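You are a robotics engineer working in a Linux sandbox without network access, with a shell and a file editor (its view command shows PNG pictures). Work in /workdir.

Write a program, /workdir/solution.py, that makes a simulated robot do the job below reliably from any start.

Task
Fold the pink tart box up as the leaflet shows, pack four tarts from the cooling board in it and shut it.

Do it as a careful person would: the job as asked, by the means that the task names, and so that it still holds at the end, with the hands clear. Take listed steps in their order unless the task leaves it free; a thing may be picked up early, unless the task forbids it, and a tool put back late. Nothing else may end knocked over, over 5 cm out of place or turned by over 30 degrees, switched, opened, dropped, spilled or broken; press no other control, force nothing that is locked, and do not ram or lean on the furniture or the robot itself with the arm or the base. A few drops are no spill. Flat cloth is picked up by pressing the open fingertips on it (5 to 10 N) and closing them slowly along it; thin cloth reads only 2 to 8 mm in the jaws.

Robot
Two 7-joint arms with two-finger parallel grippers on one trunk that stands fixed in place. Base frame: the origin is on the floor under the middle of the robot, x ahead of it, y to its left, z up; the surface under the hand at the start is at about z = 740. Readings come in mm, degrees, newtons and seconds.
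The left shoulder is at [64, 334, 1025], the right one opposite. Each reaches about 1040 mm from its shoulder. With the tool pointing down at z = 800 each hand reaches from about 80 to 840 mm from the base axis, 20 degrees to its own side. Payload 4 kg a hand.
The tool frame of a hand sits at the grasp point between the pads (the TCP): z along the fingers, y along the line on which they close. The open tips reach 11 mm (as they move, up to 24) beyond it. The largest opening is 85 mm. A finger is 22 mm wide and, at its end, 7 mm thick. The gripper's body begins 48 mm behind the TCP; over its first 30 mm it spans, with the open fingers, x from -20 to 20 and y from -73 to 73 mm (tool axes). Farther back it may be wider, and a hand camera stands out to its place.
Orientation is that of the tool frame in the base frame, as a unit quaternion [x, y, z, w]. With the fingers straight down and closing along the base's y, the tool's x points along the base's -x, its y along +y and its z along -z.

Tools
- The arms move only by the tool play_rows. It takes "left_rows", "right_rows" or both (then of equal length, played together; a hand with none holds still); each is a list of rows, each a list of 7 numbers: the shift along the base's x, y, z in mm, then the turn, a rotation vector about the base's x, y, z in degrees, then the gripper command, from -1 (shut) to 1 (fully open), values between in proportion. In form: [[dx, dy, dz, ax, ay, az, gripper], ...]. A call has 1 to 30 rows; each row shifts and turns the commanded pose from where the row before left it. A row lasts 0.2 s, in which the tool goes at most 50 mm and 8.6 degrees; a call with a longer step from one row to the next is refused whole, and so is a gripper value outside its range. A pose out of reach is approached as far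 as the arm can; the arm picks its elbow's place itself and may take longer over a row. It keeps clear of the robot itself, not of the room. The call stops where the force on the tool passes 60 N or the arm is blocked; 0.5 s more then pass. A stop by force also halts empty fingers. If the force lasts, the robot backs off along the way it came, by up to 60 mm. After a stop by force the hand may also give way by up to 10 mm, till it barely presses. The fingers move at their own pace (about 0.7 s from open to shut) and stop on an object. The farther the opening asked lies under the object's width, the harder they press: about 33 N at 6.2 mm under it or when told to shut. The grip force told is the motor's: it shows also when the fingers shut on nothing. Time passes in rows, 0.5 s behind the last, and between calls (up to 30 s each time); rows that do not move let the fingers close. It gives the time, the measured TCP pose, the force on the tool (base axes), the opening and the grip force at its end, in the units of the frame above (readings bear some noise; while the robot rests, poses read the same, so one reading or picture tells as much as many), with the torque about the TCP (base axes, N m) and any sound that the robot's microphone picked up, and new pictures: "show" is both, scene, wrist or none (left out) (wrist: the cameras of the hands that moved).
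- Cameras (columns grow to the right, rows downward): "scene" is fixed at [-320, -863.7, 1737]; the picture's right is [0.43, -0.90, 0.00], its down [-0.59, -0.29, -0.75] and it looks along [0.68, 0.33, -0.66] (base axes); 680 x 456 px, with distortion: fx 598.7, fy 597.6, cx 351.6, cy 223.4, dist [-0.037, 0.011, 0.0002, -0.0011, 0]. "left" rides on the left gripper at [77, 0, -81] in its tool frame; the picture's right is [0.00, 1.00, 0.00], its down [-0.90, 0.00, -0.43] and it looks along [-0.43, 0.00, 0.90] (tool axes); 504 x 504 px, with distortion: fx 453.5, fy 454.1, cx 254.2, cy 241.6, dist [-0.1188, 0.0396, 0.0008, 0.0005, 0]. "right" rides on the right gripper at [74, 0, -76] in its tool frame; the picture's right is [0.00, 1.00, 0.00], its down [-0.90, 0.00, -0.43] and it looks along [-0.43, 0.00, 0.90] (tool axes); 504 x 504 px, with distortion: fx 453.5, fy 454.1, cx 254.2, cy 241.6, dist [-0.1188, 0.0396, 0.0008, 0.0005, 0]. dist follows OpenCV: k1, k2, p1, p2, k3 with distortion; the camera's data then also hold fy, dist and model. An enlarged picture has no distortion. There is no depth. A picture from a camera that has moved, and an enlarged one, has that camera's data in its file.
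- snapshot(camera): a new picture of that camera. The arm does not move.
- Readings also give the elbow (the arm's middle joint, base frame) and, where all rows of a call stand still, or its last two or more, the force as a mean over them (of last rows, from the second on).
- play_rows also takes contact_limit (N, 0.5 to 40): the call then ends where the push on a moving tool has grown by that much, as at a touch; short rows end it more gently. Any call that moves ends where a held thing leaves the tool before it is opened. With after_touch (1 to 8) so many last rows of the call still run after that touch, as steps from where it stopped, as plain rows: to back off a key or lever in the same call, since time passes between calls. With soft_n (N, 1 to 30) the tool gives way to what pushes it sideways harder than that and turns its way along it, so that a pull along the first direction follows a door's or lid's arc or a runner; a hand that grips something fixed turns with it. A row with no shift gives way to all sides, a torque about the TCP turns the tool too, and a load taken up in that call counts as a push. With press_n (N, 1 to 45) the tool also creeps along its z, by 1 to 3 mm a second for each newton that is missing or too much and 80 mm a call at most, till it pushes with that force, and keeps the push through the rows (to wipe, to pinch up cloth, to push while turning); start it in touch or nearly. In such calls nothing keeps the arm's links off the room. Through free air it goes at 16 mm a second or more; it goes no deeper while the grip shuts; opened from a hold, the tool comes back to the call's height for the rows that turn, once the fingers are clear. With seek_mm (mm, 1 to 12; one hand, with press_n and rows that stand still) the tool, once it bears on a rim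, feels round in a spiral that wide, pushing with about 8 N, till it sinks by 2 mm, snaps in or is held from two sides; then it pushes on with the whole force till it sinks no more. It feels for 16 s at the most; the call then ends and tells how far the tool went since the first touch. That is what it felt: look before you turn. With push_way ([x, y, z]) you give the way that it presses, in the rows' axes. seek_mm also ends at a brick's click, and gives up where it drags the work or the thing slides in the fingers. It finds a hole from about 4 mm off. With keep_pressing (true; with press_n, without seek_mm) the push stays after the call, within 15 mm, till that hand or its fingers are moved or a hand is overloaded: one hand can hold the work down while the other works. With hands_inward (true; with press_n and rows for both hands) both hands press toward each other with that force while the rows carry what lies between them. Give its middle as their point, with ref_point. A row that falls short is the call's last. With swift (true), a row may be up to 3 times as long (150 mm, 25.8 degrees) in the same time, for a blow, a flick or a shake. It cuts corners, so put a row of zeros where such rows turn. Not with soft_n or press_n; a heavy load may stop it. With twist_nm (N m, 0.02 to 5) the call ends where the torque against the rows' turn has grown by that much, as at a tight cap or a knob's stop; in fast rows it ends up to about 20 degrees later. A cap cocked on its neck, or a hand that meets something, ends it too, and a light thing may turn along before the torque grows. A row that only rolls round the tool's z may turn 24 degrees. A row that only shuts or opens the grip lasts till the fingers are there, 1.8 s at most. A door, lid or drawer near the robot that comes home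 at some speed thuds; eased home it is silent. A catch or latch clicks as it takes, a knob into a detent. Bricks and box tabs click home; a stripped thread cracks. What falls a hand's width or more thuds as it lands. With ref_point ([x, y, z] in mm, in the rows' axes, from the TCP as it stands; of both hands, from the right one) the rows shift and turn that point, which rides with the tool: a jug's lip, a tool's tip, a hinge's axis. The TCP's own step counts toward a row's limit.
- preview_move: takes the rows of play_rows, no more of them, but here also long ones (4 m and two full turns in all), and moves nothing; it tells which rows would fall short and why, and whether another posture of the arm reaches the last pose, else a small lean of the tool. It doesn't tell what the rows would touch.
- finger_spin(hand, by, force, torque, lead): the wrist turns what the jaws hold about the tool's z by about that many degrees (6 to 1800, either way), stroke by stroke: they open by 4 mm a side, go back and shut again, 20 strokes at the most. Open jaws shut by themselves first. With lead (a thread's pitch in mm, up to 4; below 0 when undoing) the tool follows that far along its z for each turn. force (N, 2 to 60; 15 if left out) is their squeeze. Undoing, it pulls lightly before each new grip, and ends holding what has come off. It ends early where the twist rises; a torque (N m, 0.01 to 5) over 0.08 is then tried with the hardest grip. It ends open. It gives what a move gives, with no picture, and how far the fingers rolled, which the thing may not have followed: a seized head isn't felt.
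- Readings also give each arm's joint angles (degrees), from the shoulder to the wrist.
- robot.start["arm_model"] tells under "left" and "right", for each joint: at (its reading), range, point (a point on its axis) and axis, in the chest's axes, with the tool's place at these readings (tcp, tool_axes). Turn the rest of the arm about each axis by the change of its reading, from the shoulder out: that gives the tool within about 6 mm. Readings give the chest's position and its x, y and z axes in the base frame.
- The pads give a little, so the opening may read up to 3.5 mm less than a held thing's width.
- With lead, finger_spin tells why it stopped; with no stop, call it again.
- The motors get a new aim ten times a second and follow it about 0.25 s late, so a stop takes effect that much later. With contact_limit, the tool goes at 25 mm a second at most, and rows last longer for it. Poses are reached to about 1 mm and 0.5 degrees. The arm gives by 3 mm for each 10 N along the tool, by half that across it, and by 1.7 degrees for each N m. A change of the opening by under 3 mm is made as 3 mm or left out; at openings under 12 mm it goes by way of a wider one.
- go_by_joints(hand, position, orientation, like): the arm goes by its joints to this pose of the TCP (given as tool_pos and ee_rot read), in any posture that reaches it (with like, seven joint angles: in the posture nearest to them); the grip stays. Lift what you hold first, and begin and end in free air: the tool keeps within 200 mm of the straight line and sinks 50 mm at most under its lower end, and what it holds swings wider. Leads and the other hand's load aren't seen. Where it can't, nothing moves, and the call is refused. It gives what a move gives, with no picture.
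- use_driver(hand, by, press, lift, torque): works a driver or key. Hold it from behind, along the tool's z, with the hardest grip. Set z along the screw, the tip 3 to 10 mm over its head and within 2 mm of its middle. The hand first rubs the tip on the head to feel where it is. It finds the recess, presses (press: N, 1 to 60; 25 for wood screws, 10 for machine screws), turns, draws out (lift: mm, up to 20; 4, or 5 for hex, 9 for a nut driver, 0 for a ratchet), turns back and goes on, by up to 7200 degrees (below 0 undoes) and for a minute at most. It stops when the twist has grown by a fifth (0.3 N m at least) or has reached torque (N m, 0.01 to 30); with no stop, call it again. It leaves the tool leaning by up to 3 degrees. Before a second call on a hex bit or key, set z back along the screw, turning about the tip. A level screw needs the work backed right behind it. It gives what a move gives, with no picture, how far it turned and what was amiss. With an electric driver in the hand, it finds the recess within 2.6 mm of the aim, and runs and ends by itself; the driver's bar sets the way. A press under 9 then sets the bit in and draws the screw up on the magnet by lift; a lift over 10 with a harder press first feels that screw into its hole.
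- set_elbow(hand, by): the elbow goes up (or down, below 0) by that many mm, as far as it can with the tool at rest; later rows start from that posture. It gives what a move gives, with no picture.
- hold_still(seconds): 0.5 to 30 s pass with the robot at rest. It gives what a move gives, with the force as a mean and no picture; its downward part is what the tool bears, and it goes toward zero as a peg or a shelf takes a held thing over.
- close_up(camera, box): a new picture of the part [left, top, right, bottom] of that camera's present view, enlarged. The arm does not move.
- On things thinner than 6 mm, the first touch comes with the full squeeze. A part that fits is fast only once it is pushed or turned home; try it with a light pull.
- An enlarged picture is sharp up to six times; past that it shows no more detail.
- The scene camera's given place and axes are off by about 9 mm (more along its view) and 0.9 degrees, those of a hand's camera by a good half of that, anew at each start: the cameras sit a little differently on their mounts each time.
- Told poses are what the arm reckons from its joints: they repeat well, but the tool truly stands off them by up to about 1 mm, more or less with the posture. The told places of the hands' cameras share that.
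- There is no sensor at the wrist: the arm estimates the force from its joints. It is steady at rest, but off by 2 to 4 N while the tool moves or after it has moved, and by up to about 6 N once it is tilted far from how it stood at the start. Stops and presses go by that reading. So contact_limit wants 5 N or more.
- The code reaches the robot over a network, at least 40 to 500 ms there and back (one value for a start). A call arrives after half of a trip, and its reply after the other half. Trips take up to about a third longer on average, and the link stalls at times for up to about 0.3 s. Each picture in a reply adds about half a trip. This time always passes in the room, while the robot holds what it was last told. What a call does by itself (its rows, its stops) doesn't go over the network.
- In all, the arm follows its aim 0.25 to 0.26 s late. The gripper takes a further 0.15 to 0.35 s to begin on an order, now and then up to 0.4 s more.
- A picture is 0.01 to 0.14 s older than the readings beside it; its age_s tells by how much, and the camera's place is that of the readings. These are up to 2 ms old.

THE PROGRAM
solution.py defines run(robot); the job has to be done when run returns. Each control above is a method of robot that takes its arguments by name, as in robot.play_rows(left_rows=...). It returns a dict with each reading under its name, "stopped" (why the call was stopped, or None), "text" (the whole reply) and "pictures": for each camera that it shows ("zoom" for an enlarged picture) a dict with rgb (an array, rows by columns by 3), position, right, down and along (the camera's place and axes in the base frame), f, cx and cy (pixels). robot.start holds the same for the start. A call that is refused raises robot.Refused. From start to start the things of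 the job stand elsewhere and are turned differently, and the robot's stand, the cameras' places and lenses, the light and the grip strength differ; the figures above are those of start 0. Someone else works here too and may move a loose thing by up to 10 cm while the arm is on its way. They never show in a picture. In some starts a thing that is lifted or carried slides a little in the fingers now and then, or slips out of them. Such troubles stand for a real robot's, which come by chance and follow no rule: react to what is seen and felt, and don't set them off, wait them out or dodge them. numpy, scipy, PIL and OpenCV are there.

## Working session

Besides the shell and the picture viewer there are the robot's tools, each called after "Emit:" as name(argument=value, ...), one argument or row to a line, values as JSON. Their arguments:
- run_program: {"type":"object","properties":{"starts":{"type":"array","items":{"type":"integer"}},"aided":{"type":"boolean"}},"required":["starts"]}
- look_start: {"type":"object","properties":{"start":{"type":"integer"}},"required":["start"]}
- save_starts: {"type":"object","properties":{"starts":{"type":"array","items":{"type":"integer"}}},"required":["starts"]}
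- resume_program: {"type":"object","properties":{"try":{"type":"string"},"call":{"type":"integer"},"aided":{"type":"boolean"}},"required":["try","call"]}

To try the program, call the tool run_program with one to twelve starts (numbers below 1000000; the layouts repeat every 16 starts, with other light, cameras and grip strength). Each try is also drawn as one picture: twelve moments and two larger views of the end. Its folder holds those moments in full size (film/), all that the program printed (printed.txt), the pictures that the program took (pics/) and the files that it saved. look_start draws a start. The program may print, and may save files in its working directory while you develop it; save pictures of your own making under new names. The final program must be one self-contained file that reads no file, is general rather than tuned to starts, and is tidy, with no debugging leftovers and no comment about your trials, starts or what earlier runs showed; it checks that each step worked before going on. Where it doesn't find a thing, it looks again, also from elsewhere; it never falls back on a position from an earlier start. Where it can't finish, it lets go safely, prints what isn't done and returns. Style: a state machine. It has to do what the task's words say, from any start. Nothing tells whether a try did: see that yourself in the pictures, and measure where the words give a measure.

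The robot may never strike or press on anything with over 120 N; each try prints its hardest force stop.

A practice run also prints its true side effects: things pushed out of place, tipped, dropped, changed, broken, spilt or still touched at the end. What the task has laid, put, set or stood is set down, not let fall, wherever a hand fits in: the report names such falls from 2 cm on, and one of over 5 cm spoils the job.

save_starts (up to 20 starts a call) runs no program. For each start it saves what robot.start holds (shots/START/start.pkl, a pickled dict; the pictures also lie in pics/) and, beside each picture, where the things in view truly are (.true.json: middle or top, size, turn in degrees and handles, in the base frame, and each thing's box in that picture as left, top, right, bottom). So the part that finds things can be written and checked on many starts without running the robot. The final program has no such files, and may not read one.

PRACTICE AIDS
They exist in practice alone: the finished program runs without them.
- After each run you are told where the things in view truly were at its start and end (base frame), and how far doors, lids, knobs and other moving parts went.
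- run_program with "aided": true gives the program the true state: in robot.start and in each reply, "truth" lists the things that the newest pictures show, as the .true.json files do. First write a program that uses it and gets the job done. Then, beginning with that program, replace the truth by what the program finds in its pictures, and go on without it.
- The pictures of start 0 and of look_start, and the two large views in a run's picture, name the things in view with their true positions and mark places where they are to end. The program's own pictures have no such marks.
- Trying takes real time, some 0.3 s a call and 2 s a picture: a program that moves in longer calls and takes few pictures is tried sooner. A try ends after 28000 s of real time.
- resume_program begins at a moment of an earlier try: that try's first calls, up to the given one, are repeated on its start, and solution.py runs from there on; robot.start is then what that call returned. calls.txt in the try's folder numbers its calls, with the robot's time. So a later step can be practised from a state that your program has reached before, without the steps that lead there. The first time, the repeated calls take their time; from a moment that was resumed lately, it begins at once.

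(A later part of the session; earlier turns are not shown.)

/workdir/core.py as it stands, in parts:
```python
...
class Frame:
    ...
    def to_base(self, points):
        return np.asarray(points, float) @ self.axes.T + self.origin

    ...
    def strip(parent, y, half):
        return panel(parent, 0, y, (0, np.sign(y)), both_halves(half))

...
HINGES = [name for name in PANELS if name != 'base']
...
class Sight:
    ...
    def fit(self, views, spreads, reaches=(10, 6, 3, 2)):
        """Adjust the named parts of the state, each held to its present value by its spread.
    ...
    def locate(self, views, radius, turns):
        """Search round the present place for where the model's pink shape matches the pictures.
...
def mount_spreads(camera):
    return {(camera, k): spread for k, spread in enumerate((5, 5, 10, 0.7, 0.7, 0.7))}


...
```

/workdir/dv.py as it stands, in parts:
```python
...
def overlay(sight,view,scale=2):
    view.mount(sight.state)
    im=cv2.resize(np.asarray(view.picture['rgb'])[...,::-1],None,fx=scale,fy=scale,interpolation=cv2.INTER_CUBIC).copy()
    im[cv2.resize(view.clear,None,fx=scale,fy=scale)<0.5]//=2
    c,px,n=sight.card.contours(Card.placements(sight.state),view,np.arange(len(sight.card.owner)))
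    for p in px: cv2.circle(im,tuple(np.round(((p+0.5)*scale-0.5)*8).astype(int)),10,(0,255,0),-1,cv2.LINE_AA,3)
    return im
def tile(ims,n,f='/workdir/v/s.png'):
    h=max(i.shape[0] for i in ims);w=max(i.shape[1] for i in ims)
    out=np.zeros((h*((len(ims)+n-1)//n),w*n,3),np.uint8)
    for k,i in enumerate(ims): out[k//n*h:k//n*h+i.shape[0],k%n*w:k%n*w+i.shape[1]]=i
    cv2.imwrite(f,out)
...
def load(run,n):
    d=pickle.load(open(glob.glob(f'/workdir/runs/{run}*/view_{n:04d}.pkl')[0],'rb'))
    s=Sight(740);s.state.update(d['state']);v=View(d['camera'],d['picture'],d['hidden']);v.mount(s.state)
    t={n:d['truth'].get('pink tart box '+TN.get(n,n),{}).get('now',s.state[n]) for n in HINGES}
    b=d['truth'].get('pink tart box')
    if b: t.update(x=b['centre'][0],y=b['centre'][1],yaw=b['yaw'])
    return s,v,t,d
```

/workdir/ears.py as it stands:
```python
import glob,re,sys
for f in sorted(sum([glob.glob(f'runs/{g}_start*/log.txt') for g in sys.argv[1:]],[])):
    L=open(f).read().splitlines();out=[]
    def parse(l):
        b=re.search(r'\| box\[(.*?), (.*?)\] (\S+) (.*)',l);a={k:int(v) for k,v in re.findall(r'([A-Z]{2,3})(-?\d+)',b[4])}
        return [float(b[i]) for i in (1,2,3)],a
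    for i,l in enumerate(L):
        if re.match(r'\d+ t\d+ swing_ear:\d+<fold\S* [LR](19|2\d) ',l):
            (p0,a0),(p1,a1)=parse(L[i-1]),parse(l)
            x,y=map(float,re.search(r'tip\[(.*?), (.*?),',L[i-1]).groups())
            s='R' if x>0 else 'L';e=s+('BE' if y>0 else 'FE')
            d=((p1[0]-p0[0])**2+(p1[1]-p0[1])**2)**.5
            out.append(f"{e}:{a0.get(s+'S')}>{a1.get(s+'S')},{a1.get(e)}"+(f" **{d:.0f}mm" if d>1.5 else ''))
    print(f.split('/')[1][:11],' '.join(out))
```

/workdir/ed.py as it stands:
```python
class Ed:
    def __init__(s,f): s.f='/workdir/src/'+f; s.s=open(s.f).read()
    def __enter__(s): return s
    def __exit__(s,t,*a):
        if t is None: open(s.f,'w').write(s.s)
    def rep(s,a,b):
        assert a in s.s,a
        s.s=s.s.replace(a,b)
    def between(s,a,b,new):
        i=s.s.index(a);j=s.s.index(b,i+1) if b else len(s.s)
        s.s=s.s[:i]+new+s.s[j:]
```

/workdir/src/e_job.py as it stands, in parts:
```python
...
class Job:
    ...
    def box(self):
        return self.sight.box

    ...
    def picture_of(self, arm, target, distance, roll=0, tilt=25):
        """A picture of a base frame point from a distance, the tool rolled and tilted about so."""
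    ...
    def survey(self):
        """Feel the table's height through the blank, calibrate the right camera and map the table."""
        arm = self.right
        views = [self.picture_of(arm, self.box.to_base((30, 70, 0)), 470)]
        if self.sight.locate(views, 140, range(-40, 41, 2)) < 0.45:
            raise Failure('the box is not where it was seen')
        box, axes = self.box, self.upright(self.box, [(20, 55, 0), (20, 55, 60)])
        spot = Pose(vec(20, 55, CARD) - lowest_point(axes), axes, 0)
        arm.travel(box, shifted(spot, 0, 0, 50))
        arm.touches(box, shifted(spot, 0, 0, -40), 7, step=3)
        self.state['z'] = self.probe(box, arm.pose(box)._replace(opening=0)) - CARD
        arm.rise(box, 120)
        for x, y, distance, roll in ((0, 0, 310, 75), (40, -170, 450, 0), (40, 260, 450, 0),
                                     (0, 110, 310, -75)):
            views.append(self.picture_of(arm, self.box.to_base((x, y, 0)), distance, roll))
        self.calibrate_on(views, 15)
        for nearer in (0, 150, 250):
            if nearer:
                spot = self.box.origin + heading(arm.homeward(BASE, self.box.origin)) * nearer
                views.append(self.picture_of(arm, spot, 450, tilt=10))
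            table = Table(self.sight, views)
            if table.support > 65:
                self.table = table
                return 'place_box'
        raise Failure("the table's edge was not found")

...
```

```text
truly, at the start (base frame, mm): pink tart box middle [576.0, -472.0, 741.0], turned 136.0 degrees; tart middle [826.0, -357.0, 759.0], turned 78.0 degrees; pink tart box inside top [574.0, -474.0, 743.0], turned 136.0 degrees; tart middle [881.0, -419.0, 759.0], turned 41.0 degrees; tart middle [772.0, -294.0, 759.0], turned 115.0 degrees; tart middle [717.0, -232.0, 759.0], turned 152.0 degrees; pink tart box right back ear middle [434.0, -478.0, 741.0], turned to 0.0 degrees (shut 90.0, open 0.0); pink tart box back wall middle [504.0, -547.0, 741.0], turned to -0.0 degrees (shut 90.0, open 0.0); pink tart box right lid wing middle [370.0, -558.0, 741.0], turned to 0.0 degrees (shut 90.0, open 0.0); pink tart box right side middle [505.0, -404.0, 741.0], turned to 0.0 degrees (shut 90.0, open 0.0); pink tart box lid middle [436.0, -617.0, 741.0], turned to 0.0 degrees (shut 90.0, open 0.0); pink tart box left back ear middle [575.0, -614.0, 741.0], turned to 0.0 degrees (shut 90.0, open 0.0); pink tart box left lid wing middle [498.0, -681.0, 741.0], turned to 0.0 degrees (shut 90.0, open 0.0); pink tart box left side middle [646.0, -540.0, 741.0], turned to 0.0 degrees (shut 90.0, open 0.0); pink tart box lid flap middle [371.0, -685.0, 741.0], turned to 0.0 degrees (shut 90.0, open 0.0); pink tart box right front ear middle [578.0, -328.0, 741.0], turned to -0.0 degrees (shut 90.0, open 0.0)
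truly, at the end (base frame, mm): pink tart box middle [508.0, -332.0, 741.0], turned 135.0 degrees; pink tart box inside top [507.0, -333.0, 743.0], turned 135.0 degrees; pink tart box right side middle [454.0, -278.0, 763.0], turned to 89.7 degrees (shut 90.0, open 0.0); pink tart box right lid wing middle [455.0, -285.0, 768.0], turned to 94.4 degrees (shut 90.0, open 0.0); pink tart box wall top middle [564.0, -277.0, 785.0], turned to 83.2 degrees (shut 90.0, open 0.0); pink tart box right back ear middle [416.0, -350.0, 763.0], turned to 89.3 degrees (shut 90.0, open 0.0); pink tart box lid flap middle [558.0, -283.0, 767.0], turned to 86.4 degrees (shut 90.0, open 0.0); pink tart box inner wall middle [561.0, -280.0, 764.0], turned to 95.8 degrees (shut 90.0, open 0.0); pink tart box front wall middle [566.0, -275.0, 763.0], turned to 89.3 degrees (shut 90.0, open 0.0); pink tart box lid middle [503.0, -337.0, 784.0], turned to 93.0 degrees (shut 90.0, open 0.0); pink tart box back wall middle [449.0, -390.0, 763.0], turned to 87.1 degrees (shut 90.0, open 0.0); crate end middle [287.0, -731.0, 810.0], turned -135.0 degrees; pink tart box left lid wing middle [555.0, -385.0, 768.0], turned to 94.7 degrees (shut 90.0, open 0.0); pink tart box left side middle [562.0, -387.0, 763.0], turned to 89.8 degrees (shut 90.0, open 0.0); crate end middle [260.0, -758.0, 810.0], turned -135.0 degrees; cross divider middle [233.0, -785.0, 781.0], turned -135.0 degrees
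truly, parts that move: pink tart box right back ear turns from 90 (shut) to 0 (open) degrees: 0 at the start, -61.7 to 155.9 on the way, 89.3 at the end; pink tart box back wall turns from 90 (shut) to 0 (open) degrees: -0 at the start, -0 to 90.6 on the way, 87.1 at the end; pink tart box right lid wing turns from 90 (shut) to 0 (open) degrees: 0 at the start, 0 to 160.1 on the way, 94.4 at the end; pink tart box right side turns from 90 (shut) to 0 (open) degrees: 0 at the start, 0 to 155.5 on the way, 89.7 at the end; pink tart box lid turns from 90 (shut) to 0 (open) degrees: 0 at the start, -2.4 to 93 on the way, 93 at the end; pink tart box left back ear turns from 90 (shut) to 0 (open) degrees: 0 at the start, -68.2 to 157.3 on the way, 89.3 at the end; pink tart box left lid wing turns from 90 (shut) to 0 (open) degrees: 0 at the start, 0 to 164.4 on the way, 94.7 at the end; pink tart box left side turns from 90 (shut) to 0 (open) degrees: 0 at the start, -0.1 to 157.4 on the way, 89.8 at the end
end c559 t1085 real 765s err[-0.8, -1.5, 0.9] 0.2 WT80/83 | FW89 WT83 IW96 BW87 LID93 FL86 LS90 LBE89 LFE90 LW95 RS90 RBE89 RFE90 RW94

start 81: the program ran to its end; ended at 1040 s after 518 calls; force stops 0; side effects: none; picture: runs/086_start81/film.png
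truly, at the start (base frame, mm): pink tart box middle [614.0, -383.0, 741.0], turned 117.0 degrees; tart middle [832.0, -213.0, 759.0], turned 148.0 degrees; pink tart box inside top [612.0, -384.0, 743.0], turned 117.0 degrees; tart middle [912.0, -236.0, 759.0], turned 111.0 degrees; tart middle [752.0, -190.0, 759.0], turned -175.0 degrees; tart middle [992.0, -259.0, 759.0], turned 74.0 degrees; pink tart box left back ear middle [568.0, -517.0, 741.0], turned to 0.0 degrees (shut 90.0, open 0.0); pink tart box back wall middle [522.0, -430.0, 741.0], turned to -0.0 degrees (shut 90.0, open 0.0); pink tart box left lid wing middle [474.0, -555.0, 741.0], turned to 0.0 degrees (shut 90.0, open 0.0); pink tart box lid middle [435.0, -476.0, 741.0], turned to 0.0 degrees (shut 90.0, open 0.0); pink tart box left side middle [659.0, -470.0, 741.0], turned to 0.0 degrees (shut 90.0, open 0.0); pink tart box right back ear middle [478.0, -343.0, 741.0], turned to 0.0 degrees (shut 90.0, open 0.0); pink tart box right lid wing middle [392.0, -398.0, 741.0], turned to 0.0 degrees (shut 90.0, open 0.0); pink tart box right side middle [569.0, -296.0, 741.0], turned to 0.0 degrees (shut 90.0, open 0.0); pink tart box lid flap middle [352.0, -519.0, 741.0], turned to 0.0 degrees (shut 90.0, open 0.0); pink tart box left front ear middle [753.0, -421.0, 741.0], turned to -0.0 degrees (shut 90.0, open 0.0)
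truly, at the end (base frame, mm): pink tart box middle [575.0, -334.0, 741.0], turned 134.0 degrees; pink tart box inside top [574.0, -335.0, 743.0], turned 134.0 degrees; pink tart box right side middle [522.0, -279.0, 763.0], turned to 89.7 degrees (shut 90.0, open 0.0); pink tart box right lid wing middle [522.0, -286.0, 768.0], turned to 94.0 degrees (shut 90.0, open 0.0); pink tart box wall top middle [631.0, -279.0, 785.0], turned to 82.1 degrees (shut 90.0, open 0.0); pink tart box right back ear middle [482.0, -351.0, 763.0], turned to 89.3 degrees (shut 90.0, open 0.0); pink tart box lid flap middle [625.0, -285.0, 767.0], turned to 86.3 degrees (shut 90.0, open 0.0); pink tart box inner wall middle [628.0, -282.0, 764.0], turned to 96.9 degrees (shut 90.0, open 0.0); pink tart box front wall middle [634.0, -277.0, 763.0], turned to 89.4 degrees (shut 90.0, open 0.0); pink tart box lid middle [570.0, -339.0, 784.0], turned to 93.1 degrees (shut 90.0, open 0.0); pink tart box back wall middle [515.0, -391.0, 763.0], turned to 87.1 degrees (shut 90.0, open 0.0); pink tart box left back ear middle [555.0, -426.0, 763.0], turned to 89.3 degrees (shut 90.0, open 0.0); pink tart box left lid wing middle [621.0, -387.0, 768.0], turned to 96.2 degrees (shut 90.0, open 0.0); pink tart box left side middle [628.0, -389.0, 763.0], turned to 89.8 degrees (shut 90.0, open 0.0); crate end middle [322.0, -767.0, 810.0], turned -135.0 degrees; juice strainer middle [711.0, 117.0, 753.0], turned -45.0 degrees
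truly, parts that move: pink tart box left back ear turns from 90 (shut) to 0 (open) degrees: 0 at the start, -68 to 157 on the way, 89.3 at the end; pink tart box back wall turns from 90 (shut) to 0 (open) degrees: -0 at the start, -0 to 90.6 on the way, 87.1 at the end; pink tart box left lid wing turns from 90 (shut) to 0 (open) degrees: 0 at the start, 0 to 164.6 on the way, 96.2 at the end; pink tart box lid turns from 90 (shut) to 0 (open) degrees: 0 at the start, -2.4 to 93.1 on the way, 93.1 at the end; pink tart box left side turns from 90 (shut) to 0 (open) degrees: 0 at the start, -0.1 to 157.6 on the way, 89.8 at the end; pink tart box right back ear turns from 90 (shut) to 0 (open) degrees: 0 at the start, -58.7 to 156.1 on the way, 89.3 at the end; pink tart box right lid wing turns from 90 (shut) to 0 (open) degrees: 0 at the start, 0 to 158.8 on the way, 94 at the end; pink tart box right side turns from 90 (shut) to 0 (open) degrees: 0 at the start, 0 to 154.5 on the way, 89.7 at the end
end c518 t1040 real 751s err[-1.0, -0.5, 0.7] -0.1 LBE92/89 LW99/96 | FW89 WT82 IW97 BW87 LID93 FL86 LS90 LBE89 LFE90 LW96 RS90 RBE89 RFE90 RW94

start 85: the program ran to its end; ended at 1026 s after 536 calls; force stops 0; side effects: none; picture: runs/086_start85/film.png
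truly, at the start (base frame, mm): pink tart box middle [600.0, -334.0, 741.0], turned 124.0 degrees; tart middle [875.0, -315.0, 759.0], turned 29.0 degrees; pink tart box inside top [599.0, -335.0, 743.0], turned 124.0 degrees; tart middle [834.0, -242.0, 759.0], turned 66.0 degrees; tart middle [794.0, -170.0, 759.0], turned 103.0 degrees; tart middle [753.0, -98.0, 759.0], turned 140.0 degrees; pink tart box left back ear middle [570.0, -473.0, 741.0], turned to 0.0 degrees (shut 90.0, open 0.0); pink tart box left lid wing middle [480.0, -522.0, 741.0], turned to 0.0 degrees (shut 90.0, open 0.0); pink tart box back wall middle [514.0, -392.0, 741.0], turned to -0.0 degrees (shut 90.0, open 0.0); pink tart box lid middle [433.0, -447.0, 741.0], turned to 0.0 degrees (shut 90.0, open 0.0); pink tart box left side middle [655.0, -416.0, 741.0], turned to 0.0 degrees (shut 90.0, open 0.0); tart box leaflet middle [741.0, -587.0, 873.0], turned -142.0 degrees; pink tart box right back ear middle [460.0, -311.0, 741.0], turned to 0.0 degrees (shut 90.0, open 0.0); pink tart box right lid wing middle [381.0, -375.0, 741.0], turned to 0.0 degrees (shut 90.0, open 0.0); pink tart box lid flap middle [356.0, -499.0, 741.0], turned to 0.0 degrees (shut 90.0, open 0.0); pink tart box right side middle [545.0, -253.0, 741.0], turned to 0.0 degrees (shut 90.0, open 0.0)
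truly, at the end (base frame, mm): pink tart box middle [566.0, -277.0, 741.0], turned 134.0 degrees; pink tart box inside top [565.0, -278.0, 743.0], turned 134.0 degrees; pink tart box right side middle [512.0, -223.0, 763.0], turned to 89.7 degrees (shut 90.0, open 0.0); pink tart box right lid wing middle [513.0, -230.0, 767.0], turned to 94.8 degrees (shut 90.0, open 0.0); pink tart box wall top middle [622.0, -222.0, 785.0], turned to 82.2 degrees (shut 90.0, open 0.0); pink tart box right back ear middle [473.0, -295.0, 763.0], turned to 89.3 degrees (shut 90.0, open 0.0); pink tart box lid flap middle [616.0, -228.0, 765.0], turned to 85.8 degrees (shut 90.0, open 0.0); pink tart box inner wall middle [619.0, -225.0, 764.0], turned to 96.8 degrees (shut 90.0, open 0.0); pink tart box front wall middle [624.0, -220.0, 763.0], turned to 89.4 degrees (shut 90.0, open 0.0); pink tart box lid middle [561.0, -282.0, 783.0], turned to 93.7 degrees (shut 90.0, open 0.0); pink tart box back wall middle [507.0, -335.0, 763.0], turned to 87.1 degrees (shut 90.0, open 0.0); pink tart box left lid wing middle [612.0, -331.0, 767.0], turned to 95.7 degrees (shut 90.0, open 0.0); pink tart box left side middle [619.0, -332.0, 763.0], turned to 89.8 degrees (shut 90.0, open 0.0); crate end middle [322.0, -696.0, 810.0], turned -135.0 degrees; crate end middle [296.0, -723.0, 810.0], turned -135.0 degrees; cross divider middle [269.0, -750.0, 781.0], turned -135.0 degrees
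truly, parts that move: pink tart box left back ear turns from 90 (shut) to 0 (open) degrees: 0 at the start, -66 to 158.8 on the way, 89.3 at the end; pink tart box left lid wing turns from 90 (shut) to 0 (open) degrees: 0 at the start, 0 to 163 on the way, 95.7 at the end; pink tart box back wall turns from 90 (shut) to 0 (open) degrees: -0 at the start, -0 to 90.6 on the way, 87.1 at the end; pink tart box lid turns from 90 (shut) to 0 (open) degrees: 0 at the start, -2.4 to 93.7 on the way, 93.7 at the end; pink tart box left side turns from 90 (shut) to 0 (open) degrees: 0 at the start, -0.1 to 156.8 on the way, 89.8 at the end; pink tart box right back ear turns from 90 (shut) to 0 (open) degrees: 0 at the start, -61.7 to 155.4 on the way, 89.3 at the end; pink tart box right lid wing turns from 90 (shut) to 0 (open) degrees: 0 at the start, 0 to 160.6 on the way, 94.8 at the end; pink tart box lid flap turns from 90 (shut) to 0 (open) degrees: 0 at the start, 0 to 106.6 on the way, 85.8 at the end
end c536 t1026 real 750s err[0.8, -2.5, 0.4] -0.3 FW87/89 BW90/87 LBE93/89 LW98/96 | FW89 WT82 IW97 BW87 LID94 FL86 LS90 LBE89 LFE90 LW96 RS90 RBE89 RFE90 RW95

start 82: the program ran to its end; ended at 1117 s after 632 calls; force stops 0; side effects: none; picture: runs/086_start82/film.png
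truly, at the start (base frame, mm): pink tart box middle [645.0, 78.0, 741.0], turned -175.0 degrees; tart middle [762.0, 302.0, 759.0], turned 126.0 degrees; pink tart box inside top [646.0, 76.0, 743.0], turned -175.0 degrees; tart middle [679.0, 304.0, 759.0], turned 163.0 degrees; tart middle [596.0, 305.0, 759.0], turned -160.0 degrees; tart middle [845.0, 301.0, 759.0], turned 89.0 degrees; spindle cap middle [450.0, 590.0, 748.0], turned 0.0 degrees; pink tart box right back ear middle [557.0, -33.0, 741.0], turned to 0.0 degrees (shut 90.0, open 0.0); pink tart box inner wall middle [632.0, 230.0, 741.0], turned to 0.0 degrees (shut 90.0, open 0.0); juice strainer middle [370.0, 585.0, 753.0], turned 0.0 degrees; pink tart box right front ear middle [539.0, 174.0, 741.0], turned to -0.0 degrees (shut 90.0, open 0.0); pink tart box right side middle [548.0, 69.0, 741.0], turned to 0.0 degrees (shut 90.0, open 0.0); pink tart box wall top middle [634.0, 205.0, 741.0], turned to 0.0 degrees (shut 90.0, open 0.0); cooling board middle [720.0, 303.0, 745.0], turned 89.0 degrees; pink tart box right lid wing middle [576.0, -134.0, 741.0], turned to 0.0 degrees (shut 90.0, open 0.0); pink tart box front wall middle [636.0, 180.0, 741.0], turned to -0.0 degrees (shut 90.0, open 0.0)
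truly, at the end (base frame, mm): pink tart box middle [595.0, 40.0, 741.0], turned -180.0 degrees; pink tart box inside top [595.0, 38.0, 743.0], turned -180.0 degrees; pink tart box right side middle [519.0, 40.0, 763.0], turned to 90.2 degrees (shut 90.0, open 0.0); pink tart box right lid wing middle [524.0, 35.0, 768.0], turned to 93.6 degrees (shut 90.0, open 0.0); pink tart box wall top middle [595.0, 119.0, 785.0], turned to 81.9 degrees (shut 90.0, open 0.0); pink tart box lid flap middle [595.0, 110.0, 768.0], turned to 86.6 degrees (shut 90.0, open 0.0); pink tart box inner wall middle [595.0, 115.0, 764.0], turned to 97.1 degrees (shut 90.0, open 0.0); pink tart box front wall middle [595.0, 122.0, 763.0], turned to 89.4 degrees (shut 90.0, open 0.0); pink tart box lid middle [595.0, 33.0, 785.0], turned to 92.7 degrees (shut 90.0, open 0.0); crate end middle [720.0, -314.0, 810.0], turned -90.0 degrees; pink tart box back wall middle [596.0, -43.0, 763.0], turned to 87.0 degrees (shut 90.0, open 0.0); crate end middle [720.0, -352.0, 810.0], turned -90.0 degrees; cross divider middle [720.0, -390.0, 781.0], turned -90.0 degrees; pink tart box left lid wing middle [666.0, 36.0, 768.0], turned to 95.0 degrees (shut 90.0, open 0.0); pink tart box left side middle [672.0, 40.0, 763.0], turned to 90.1 degrees (shut 90.0, open 0.0); short board stand middle [720.0, -390.0, 752.0], turned -90.0 degrees
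truly, parts that move: pink tart box right back ear turns from 90 (shut) to 0 (open) degrees: 0 at the start, -67 to 156.4 on the way, 89.4 at the end; pink tart box inner wall turns from 90 (shut) to 0 (open) degrees: 0 at the start, 0 to 111.7 on the way, 97.1 at the end; pink tart box right front ear turns from 90 (shut) to 0 (open) degrees: -0 at the start, -67.1 to 141.6 on the way, 89.6 at the end; pink tart box right side turns from 90 (shut) to 0 (open) degrees: 0 at the start, 0 to 156.9 on the way, 90.2 at the end; pink tart box wall top turns from 90 (shut) to 0 (open) degrees: 0 at the start, 0 to 97.9 on the way, 81.9 at the end; pink tart box right lid wing turns from 90 (shut) to 0 (open) degrees: 0 at the start, 0 to 158.8 on the way, 93.6 at the end; pink tart box front wall turns from 90 (shut) to 0 (open) degrees: -0 at the start, -0 to 90.7 on the way, 89.4 at the end; pink tart box back wall turns from 90 (shut) to 0 (open) degrees: -0 at the start, -0 to 90.6 on the way, 87 at the end
c25 survey: the views of the box disagree
c50 survey: the views of the box disagree
end c632 t1117 real 788s err[0.1, -2.3, 0.7] -0.2 FW86/89 BW90/87 LID90/93 | FW89 WT82 IW97 BW87 LID93 FL87 LS90 LBE89 LFE90 LW95 RS90 RBE89 RFE90 RW94
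```

```bash
cd /workdir; python ears.py 086; grep "^==\|FAIL" runs/086_start82/log.txt | head -12 | cut -c1-150; cat > /tmp/t.py <<'E'
import sys;sys.path.insert(0,'/workdir')
from dv import *
run='086_start82';vs=sorted(int(x[-8:-4]) for x in glob.glob(f'runs/{run}/view_00*.pkl'));print(vs)
vs=[v for v in vs if v<=25][-5:]
s=load(run,vs[-1])[0];views=[load(run,n)[1] for n in vs];t=load(run,vs[-1])[2]
print({k:round(s.state[k],1) for k in('x','y','z','yaw')},t['x'],t['y'],t['yaw'])
free={'x':15,'y':15,'yaw':5,**mount_spreads('right')}
print(s.fit(views,free,(24,16,10,6,3,2,2)));print({k:round(v,1) for k,v in s.state.items() if k not in HINGES})
tile([overlay(s,v,1) for v in views],3)
E
python /tmp/t.py
```

```text
086_start10 LBE:92>85,158 RBE:92>87,154 LFE:84>85,145 RFE:86>87,143
086_start80 LBE:93>86,158 RBE:90>85,157 LFE:86>85,142 RFE:86>86,142
086_start81 LBE:93>86,157 RBE:90>85,156 LFE:84>85,144 RFE:86>86,142
086_start82 LBE:95>86,156 RBE:90>86,156 LFE:86>86,145 RFE:85>85,142
086_start83 LBE:93>87,158 RBE:90>85,156 LFE:86>85,143 RFE:85>86,143
086_start84 LBE:92>85,158 RBE:89>85,156 LFE:85>85,145 RFE:84>84,141
086_start85 LBE:92>86,159 RBE:90>86,155 LFE:86>85,144 RFE:85>85,140
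086_start87 LBE:92>86,160 RBE:90>85,154 LFE:85>84,144 RFE:85>85,142
086_start88 LBE:92>85,157 RBE:91>86,156 LFE:84>85,143 RFE:86>86,144
086_start90 LBE:92>86,157 RBE:90>85,155 LFE:85>85,145 RFE:85>86,142
086_start91 LBE:92>86,159 RBE:90>85,156 LFE:85>85,144 RFE:85>86,143
086_start93 LBE:93>86,159 RBE:91>87,156 LFE:86>86,144 RFE:86>86,142
== c0 t0 find_box err[645.0, 78.0, 0.0] -175.0   | 
== c3 t8 survey err[-16.8, 3.2, 0.0] 1.0   | 
FAILURE survey the views of the box disagree
== c25 t46 find_box err[1.2, 2.3, 0.7] -1.0   | 
== c26 t46 survey err[-22.6, 4.2, 0.7] -3.0   | 
FAILURE survey the views of the box disagree
== c50 t87 find_box err[2.1, 3.7, 0.7] -1.0   | 
== c51 t87 survey err[-21.8, 3.1, 0.7] -3.0   | 
== c75 t128 place_box err[0.2, -0.6, 0.7] 0.1  edge 140,163 | 
== c108 t186 calibrate err[0.2, -0.5, 0.7] 0.3  edge 37,41 | 
== c121 t210 fold_right_side err[-0.0, -0.5, 0.7] 0.4  edge 37,40 | 
== c148 t250 fold_left_side err[-0.5, 0.5, 0.7] -0.3  edge 42,43 | RS90 RBE-32 RFE-32
[3, 5, 19, 21, 23, 25, 26, 29, 43, 46, 48, 50, 51, 54, 68, 71, 73, 75, 78, 86, 94]
{'x': np.float64(648.0), 'y': np.float64(81.4), 'z': np.float64(739.3), 'yaw': -174.0} 647.0 79.0 -175.0
[0.496309963099631, 0.7862318840579711, 0.7832817337461301, 0.9354838709677419, 0.9273504273504274]
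{'x': np.float64(647.3), 'y': np.float64(78.7), 'z': np.float64(739.3), 'yaw': np.float64(-174.9), ('right', 0): np.float64(-1.1), ('right', 1): np.float64(2.6), ('right', 2): np.float64(12.6), ('right', 3): np.float64(0.1), ('right', 4): np.float64(-0.2), ('right', 5): np.float64(-0.2)}
```

View /workdir/v/s.png

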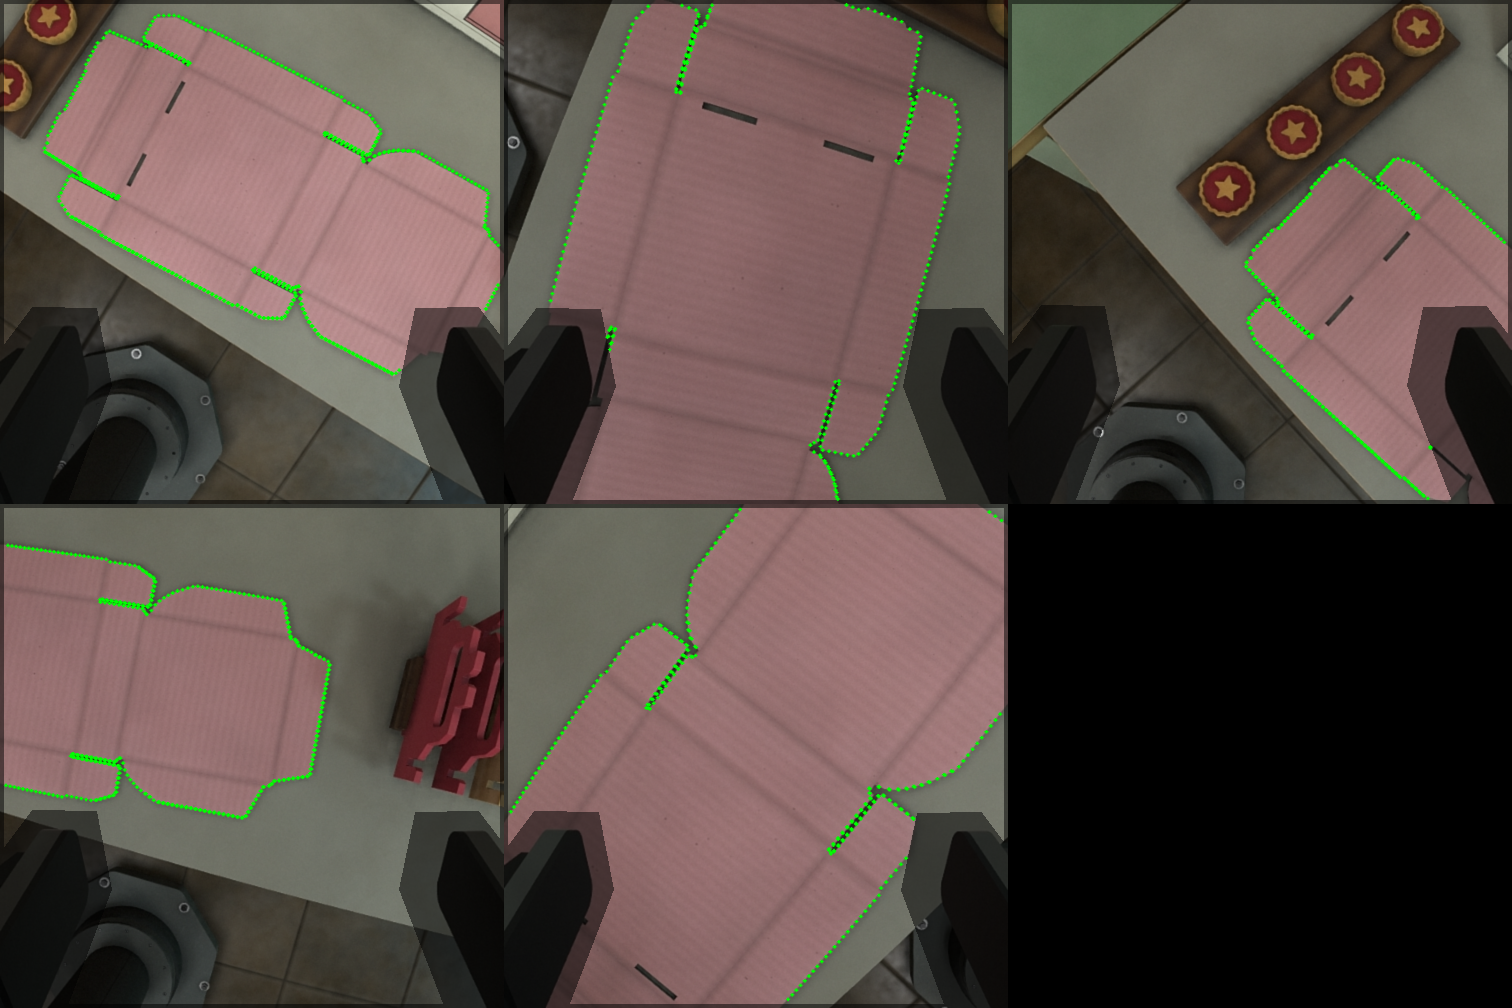

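```bash
cd /workdir && python - <<'E'
from ed import Ed
with Ed('e_job.py') as e:
    e.rep('''        views = [self.picture_of(arm, self.box.to_base((30, 70, 0)), 470)]
        if self.sight.locate(views, 140, range(-40, 41, 2)) < 0.45:
''','''        view = self.picture_of(arm, self.box.to_base((30, 70, 0)), 470)
        if self.sight.locate([view], 140, range(-40, 41, 2)) < 0.45:
''')
    e.rep('''        for x, y, distance, roll in ((0, 0, 310, 75), (40, -170, 450, 0), (40, 260, 450, 0),
                                     (0, 110, 310, -75)):
            views.append(self.picture_of(arm, self.box.to_base((x, y, 0)), distance, roll))
''','''        views = [self.picture_of(arm, box.to_base((x, y, 0)), distance, roll) for x, y, distance, roll in (
            (0, 0, 310, 75), (40, -170, 450, 0), (30, 70, 470, 0), (40, 260, 450, 0), (0, 110, 310, -75))]
''')
E
cat > stats.py <<'E'
import glob,re,sys,collections
S=collections.defaultdict(list);M=collections.defaultdict(list);N=collections.Counter()
for f in sorted(sum([glob.glob(f'runs/{g}_start*/log.txt') for g in sys.argv[1:]],[])):
    st=None;run=f.split('/')[1].replace('_start','_');n=0
    for l in open(f):
        if l.startswith('=='): st=l.split()[3]
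        elif l[0].isdigit():
            n=l.split()[0]
            for k in re.findall(r'~(\w+)',l): N[st,l.split()[2].split(':')[0],k]+=1
            if 'STOP' in l and 'as much as' not in l: N[st,l.split()[2].split(':')[0],'STOP '+re.sub(r'\d+','',l.split('STOP')[1])[16:70].strip()]+=1
        elif l.startswith('   track'):
            S[st].append((float(l.split()[2]),run,n))
            est=l.split('| est')[1]
            for k,a,b in re.findall(r'([A-Z]+)(-?\d+)/(-?\d+)',l):
                if re.search(r'\b'+k+r'-?\d',est) and abs(int(a)-int(b))>=6: M[st].append(f'{run}c{n}:{k}{a}/{b}')
for k,v in S.items(): print(k,len(v),' '.join('%.2f@%s:%s'%x for x in sorted(v)[:3]),'| misread',len(M[k]),*M[k][:7])
for k,v in N.items(): print(v,*k)
E
python stats.py 084 086
```

```text
place_box 95 0.63@086_88:29 0.64@086_93:37 0.64@086_93:45 | misread 1 084_64c158:RBE92/101
fold_right_side 77 0.68@086_93:64 0.70@086_81:68 0.71@084_64:72 | misread 18 084_64c88:RBE-49/-30 084_67c104:RBE-40/-31 084_70c80:RBE-40/-29 084_71c112:RFE-10/0 084_71c132:RBE-31/0 084_71c152:RBE8/0 084_75c88:RBE-39/-32
fold_left_side 73 0.74@086_88:118 0.75@084_64:101 0.75@086_81:97 | misread 1 084_79c115:LBE-1/-11
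fold_back_ears 47 0.85@084_77:150 0.86@086_81:127 0.87@084_64:131 | misread 1 084_77c150:RS93/81
fold_front_ears 132 0.63@084_77:156 0.88@086_103:164 0.89@084_77:166 | misread 1 084_64c181:RBE-55/101
roll_front 92 0.79@084_64:230 0.86@086_88:217 0.87@084_79:198 | misread 29 084_64c273:WT26/83 084_66c251:WT26/81 084_66c251:IW68/98 084_67c258:WT26/82 084_68c266:WT26/84 084_70c238:WT26/83 084_73c250:WT26/85
fold_back_wall 69 0.77@084_64:297 0.78@086_103:264 0.79@084_79:267 | misread 20 084_64c297:BW43/36 084_66c278:BW42/36 084_67c283:BW42/36 084_70c262:BW43/37 084_73c274:BW42/36 084_75c270:BW42/36 084_76c260:BW42/36
fold_lid 78 0.76@086_85:295 0.78@086_90:326 0.87@086_93:293 | misread 4 086_103c289:LW7/1 086_82c373:LW9/2 086_85c295:FL36/3 086_90c326:FL32/7
fold_right_wing 69 0.76@086_85:333 0.79@086_81:316 0.84@086_93:317 | misread 0
raise_lid 69 0.83@084_64:411 0.84@084_79:350 0.86@084_79:370 | misread 3 084_76c362:BW47/41 084_79c370:BW46/40 086_81c364:BW47/41
check_box 116 0.87@084_64:416 0.88@084_64:445 0.88@084_64:472 | misread 0
stow_box 46 0.94@084_64:554 0.95@084_64:563 0.95@084_77:531 | misread 0
6 fold_lid press_down STOP (left hand): the arm was blocked; the commanded pose
1 fold_right_wing travel CARD
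10 place_tart carry ARMS
5 place_tart touches ARMS
5 place_tart set_down ARMS
20 roll_front roll_inner_wall STOP (left hand): the held thing left the tool; the comman
8 fold_back_wall travel ARMS
1 fold_lid fold_lid ARMS
1 fold_lid touches ARMS
1 fold_lid press_down ARMS
7 raise_lid travel ARMS
26 pick_tart grip_tart STOP (right hand): the held thing left the tool; the comma
1 fold_right_side lift_from_below STOP (left hand): the force on the tool passed its limit a
12 fold_right_wing travel ARMS
1 pick_tart grip_tart STOP (left hand): the held thing left the tool; the comman
3 fold_front_ears press_down STOP (left hand): the arm was blocked; the commanded pose
1 fold_front_ears travel ARMS
2 fold_front_ears swing_ear ARMS
4 fold_front_ears touches ARMS
1 roll_front rise ARMS
1 fold_lid travel ARMS
```

```bash
cd /workdir && python -c "import dv" && wc core.py src/*.py && cat src/a_base.py
```

```text
  1915  11283  95741 core.py
   139    605   4730 src/a_base.py
   379   2415  20491 src/b_sight.py
   309   1831  15251 src/c_arm.py
   140   1018   8059 src/d_push.py
   948   5414  47210 src/e_job.py
  3830  22566 191482 total
"""Fold the pink tart box, pack four tarts in it and shut it.

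The flat blank is pushed until its right side overhangs the table's edge. One hand then holds it
down while the other folds each panel past its place, since card springs back. A hinged model of
the blank, fitted to the hand cameras' pictures, gives its place and every fold angle, and each
state of the job checks its result with that model.

Box frame: origin on the table under the middle of the base, y toward the lid, x toward the robot,
z up. Lengths are in mm, angles in degrees and forces in N.
"""
import itertools
import re
from collections import Counter, namedtuple
from contextlib import contextmanager

import cv2
import numpy as np
from scipy.spatial.transform import Rotation


class Failure(Exception):
    """A step did not work; the state machine decides whether to try it again."""


class Astray(Failure):
    """The box has to be pushed back to its place before the step is tried again."""


# --------------------------------------------------------------------------------- geometry

def vec(*values):
    return np.array(values, float)


UP = vec(0, 0, 1)


def unit(v):
    return np.asarray(v, float) / np.linalg.norm(v)


def cos_sin(degrees):
    return np.cos(np.radians(degrees)), np.sin(np.radians(degrees))


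def heading(degrees):
    return vec(*cos_sin(degrees), 0)


def bearing(v):
    return np.degrees(np.arctan2(v[1], v[0]))


def wrap(degrees):
    return (degrees + 180) % 360 - 180


def turn(rotation_vector):
    return Rotation.from_rotvec(np.array(rotation_vector, float), degrees=True).as_matrix()


def turn_vector(matrix):
    return Rotation.from_matrix(matrix).as_rotvec(degrees=True)


class Frame:
    """A level frame, given by its origin and the heading of its x axis in the base frame."""

    def __init__(self, origin=(0, 0, 0), yaw=0):
        self.origin, self.yaw, self.axes = vec(*origin), yaw, turn(UP * yaw)

    def to_base(self, points):
        return np.asarray(points, float) @ self.axes.T + self.origin

    def from_base(self, points):
        return (np.asarray(points, float) - self.origin) @ self.axes


BASE = Frame()


# --------------------------------------------------------------------------------- the blank

CARD = 3.0
Panel = namedtuple('Panel', 'parent hinge out length outline')


def both_halves(half):
    return half + [(-x, y) for x, y in reversed(half)]


def lay_out_panels():
    """Each panel's parent, hinge point, direction away from the hinge, length and outline."""
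    def panel(parent, x, y, out, outline):
        hinge, out, outline = vec(x, y, CARD / 2), vec(*out, 0), np.array(outline, float)
        return Panel(parent, hinge, out, ((outline - hinge[:2]) @ out[:2]).max(), outline)

    def strip(parent, y, half):
        return panel(parent, 0, y, (0, np.sign(y)), both_halves(half))

    panels = {
        'base': panel(None, 0, 0, (0, 1), both_halves([(76.4, -81.5), (76.4, 81.5)])),
        'front wall': strip('base', -81.5, [(76.6, -81.5), (77.8, -88), (77.8, -124.6)]),
        'wall top': strip('front wall', -124.6, [(73.8, -124.6), (73.8, -130.8)]),
        'inner wall': strip('wall top', -130.8, [
            (73.8, -130.8), (71.3, -172.5), (59, -172.5), (57.5, -175.6), (26.5, -175.6),
            (25, -172.5)]),
        'back wall': strip('base', 81.5, [(76.4, 81.5), (76.4, 124.7)]),
        'lid': strip('back wall', 124.7, [(72, 124.7), (72, 277.7)]),
        'flap': strip('lid', 277.7, [(67.5, 277.7), (55.8, 312.6)]),
    }
    for side, sign in (('left', -1), ('right', 1)):
        def sided(parent, x, y, out, outline):
            return panel(parent, sign * x, y, (sign * out[0], out[1]),
                         [(sign * u, v) for u, v in outline])
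        wall = side + ' side'
        panels[wall] = sided('base', 76.4, 0, (1, 0), [
            (76.4, -78.2), (120, -78.2), (120, 78.2), (76.4, 78.2)])
        panels[side + ' back ear'] = sided(wall, 99, 78.2, (0, 1), [
            (79.5, 78.2), (118, 78.2), (118, 108.5), (108, 128.9), (79.5, 128.9)])
        panels[side + ' front ear'] = sided(wall, 99, -78.2, (0, -1), [
            (79.5, -78.2), (118, -78.2), (118, -115), (108, -134.5), (79.5, -134.5)])
        panels[side + ' wing'] = sided('lid', 72, 205, (1, 0), [
            (72, 130.5), (80, 132.5), (89, 139.5), (98, 151), (107.3, 170), (107.3, 257.7),
            (72, 271.2)])
    return panels


PANELS = lay_out_panels()
HINGES = [name for name in PANELS if name != 'base']


def carried_by(hinges):
    """The panels that move when these hinges turn."""
    moved = []
    for name, panel in PANELS.items():
        if name in hinges or panel.parent in moved:
            moved.append(name)
    return moved
```

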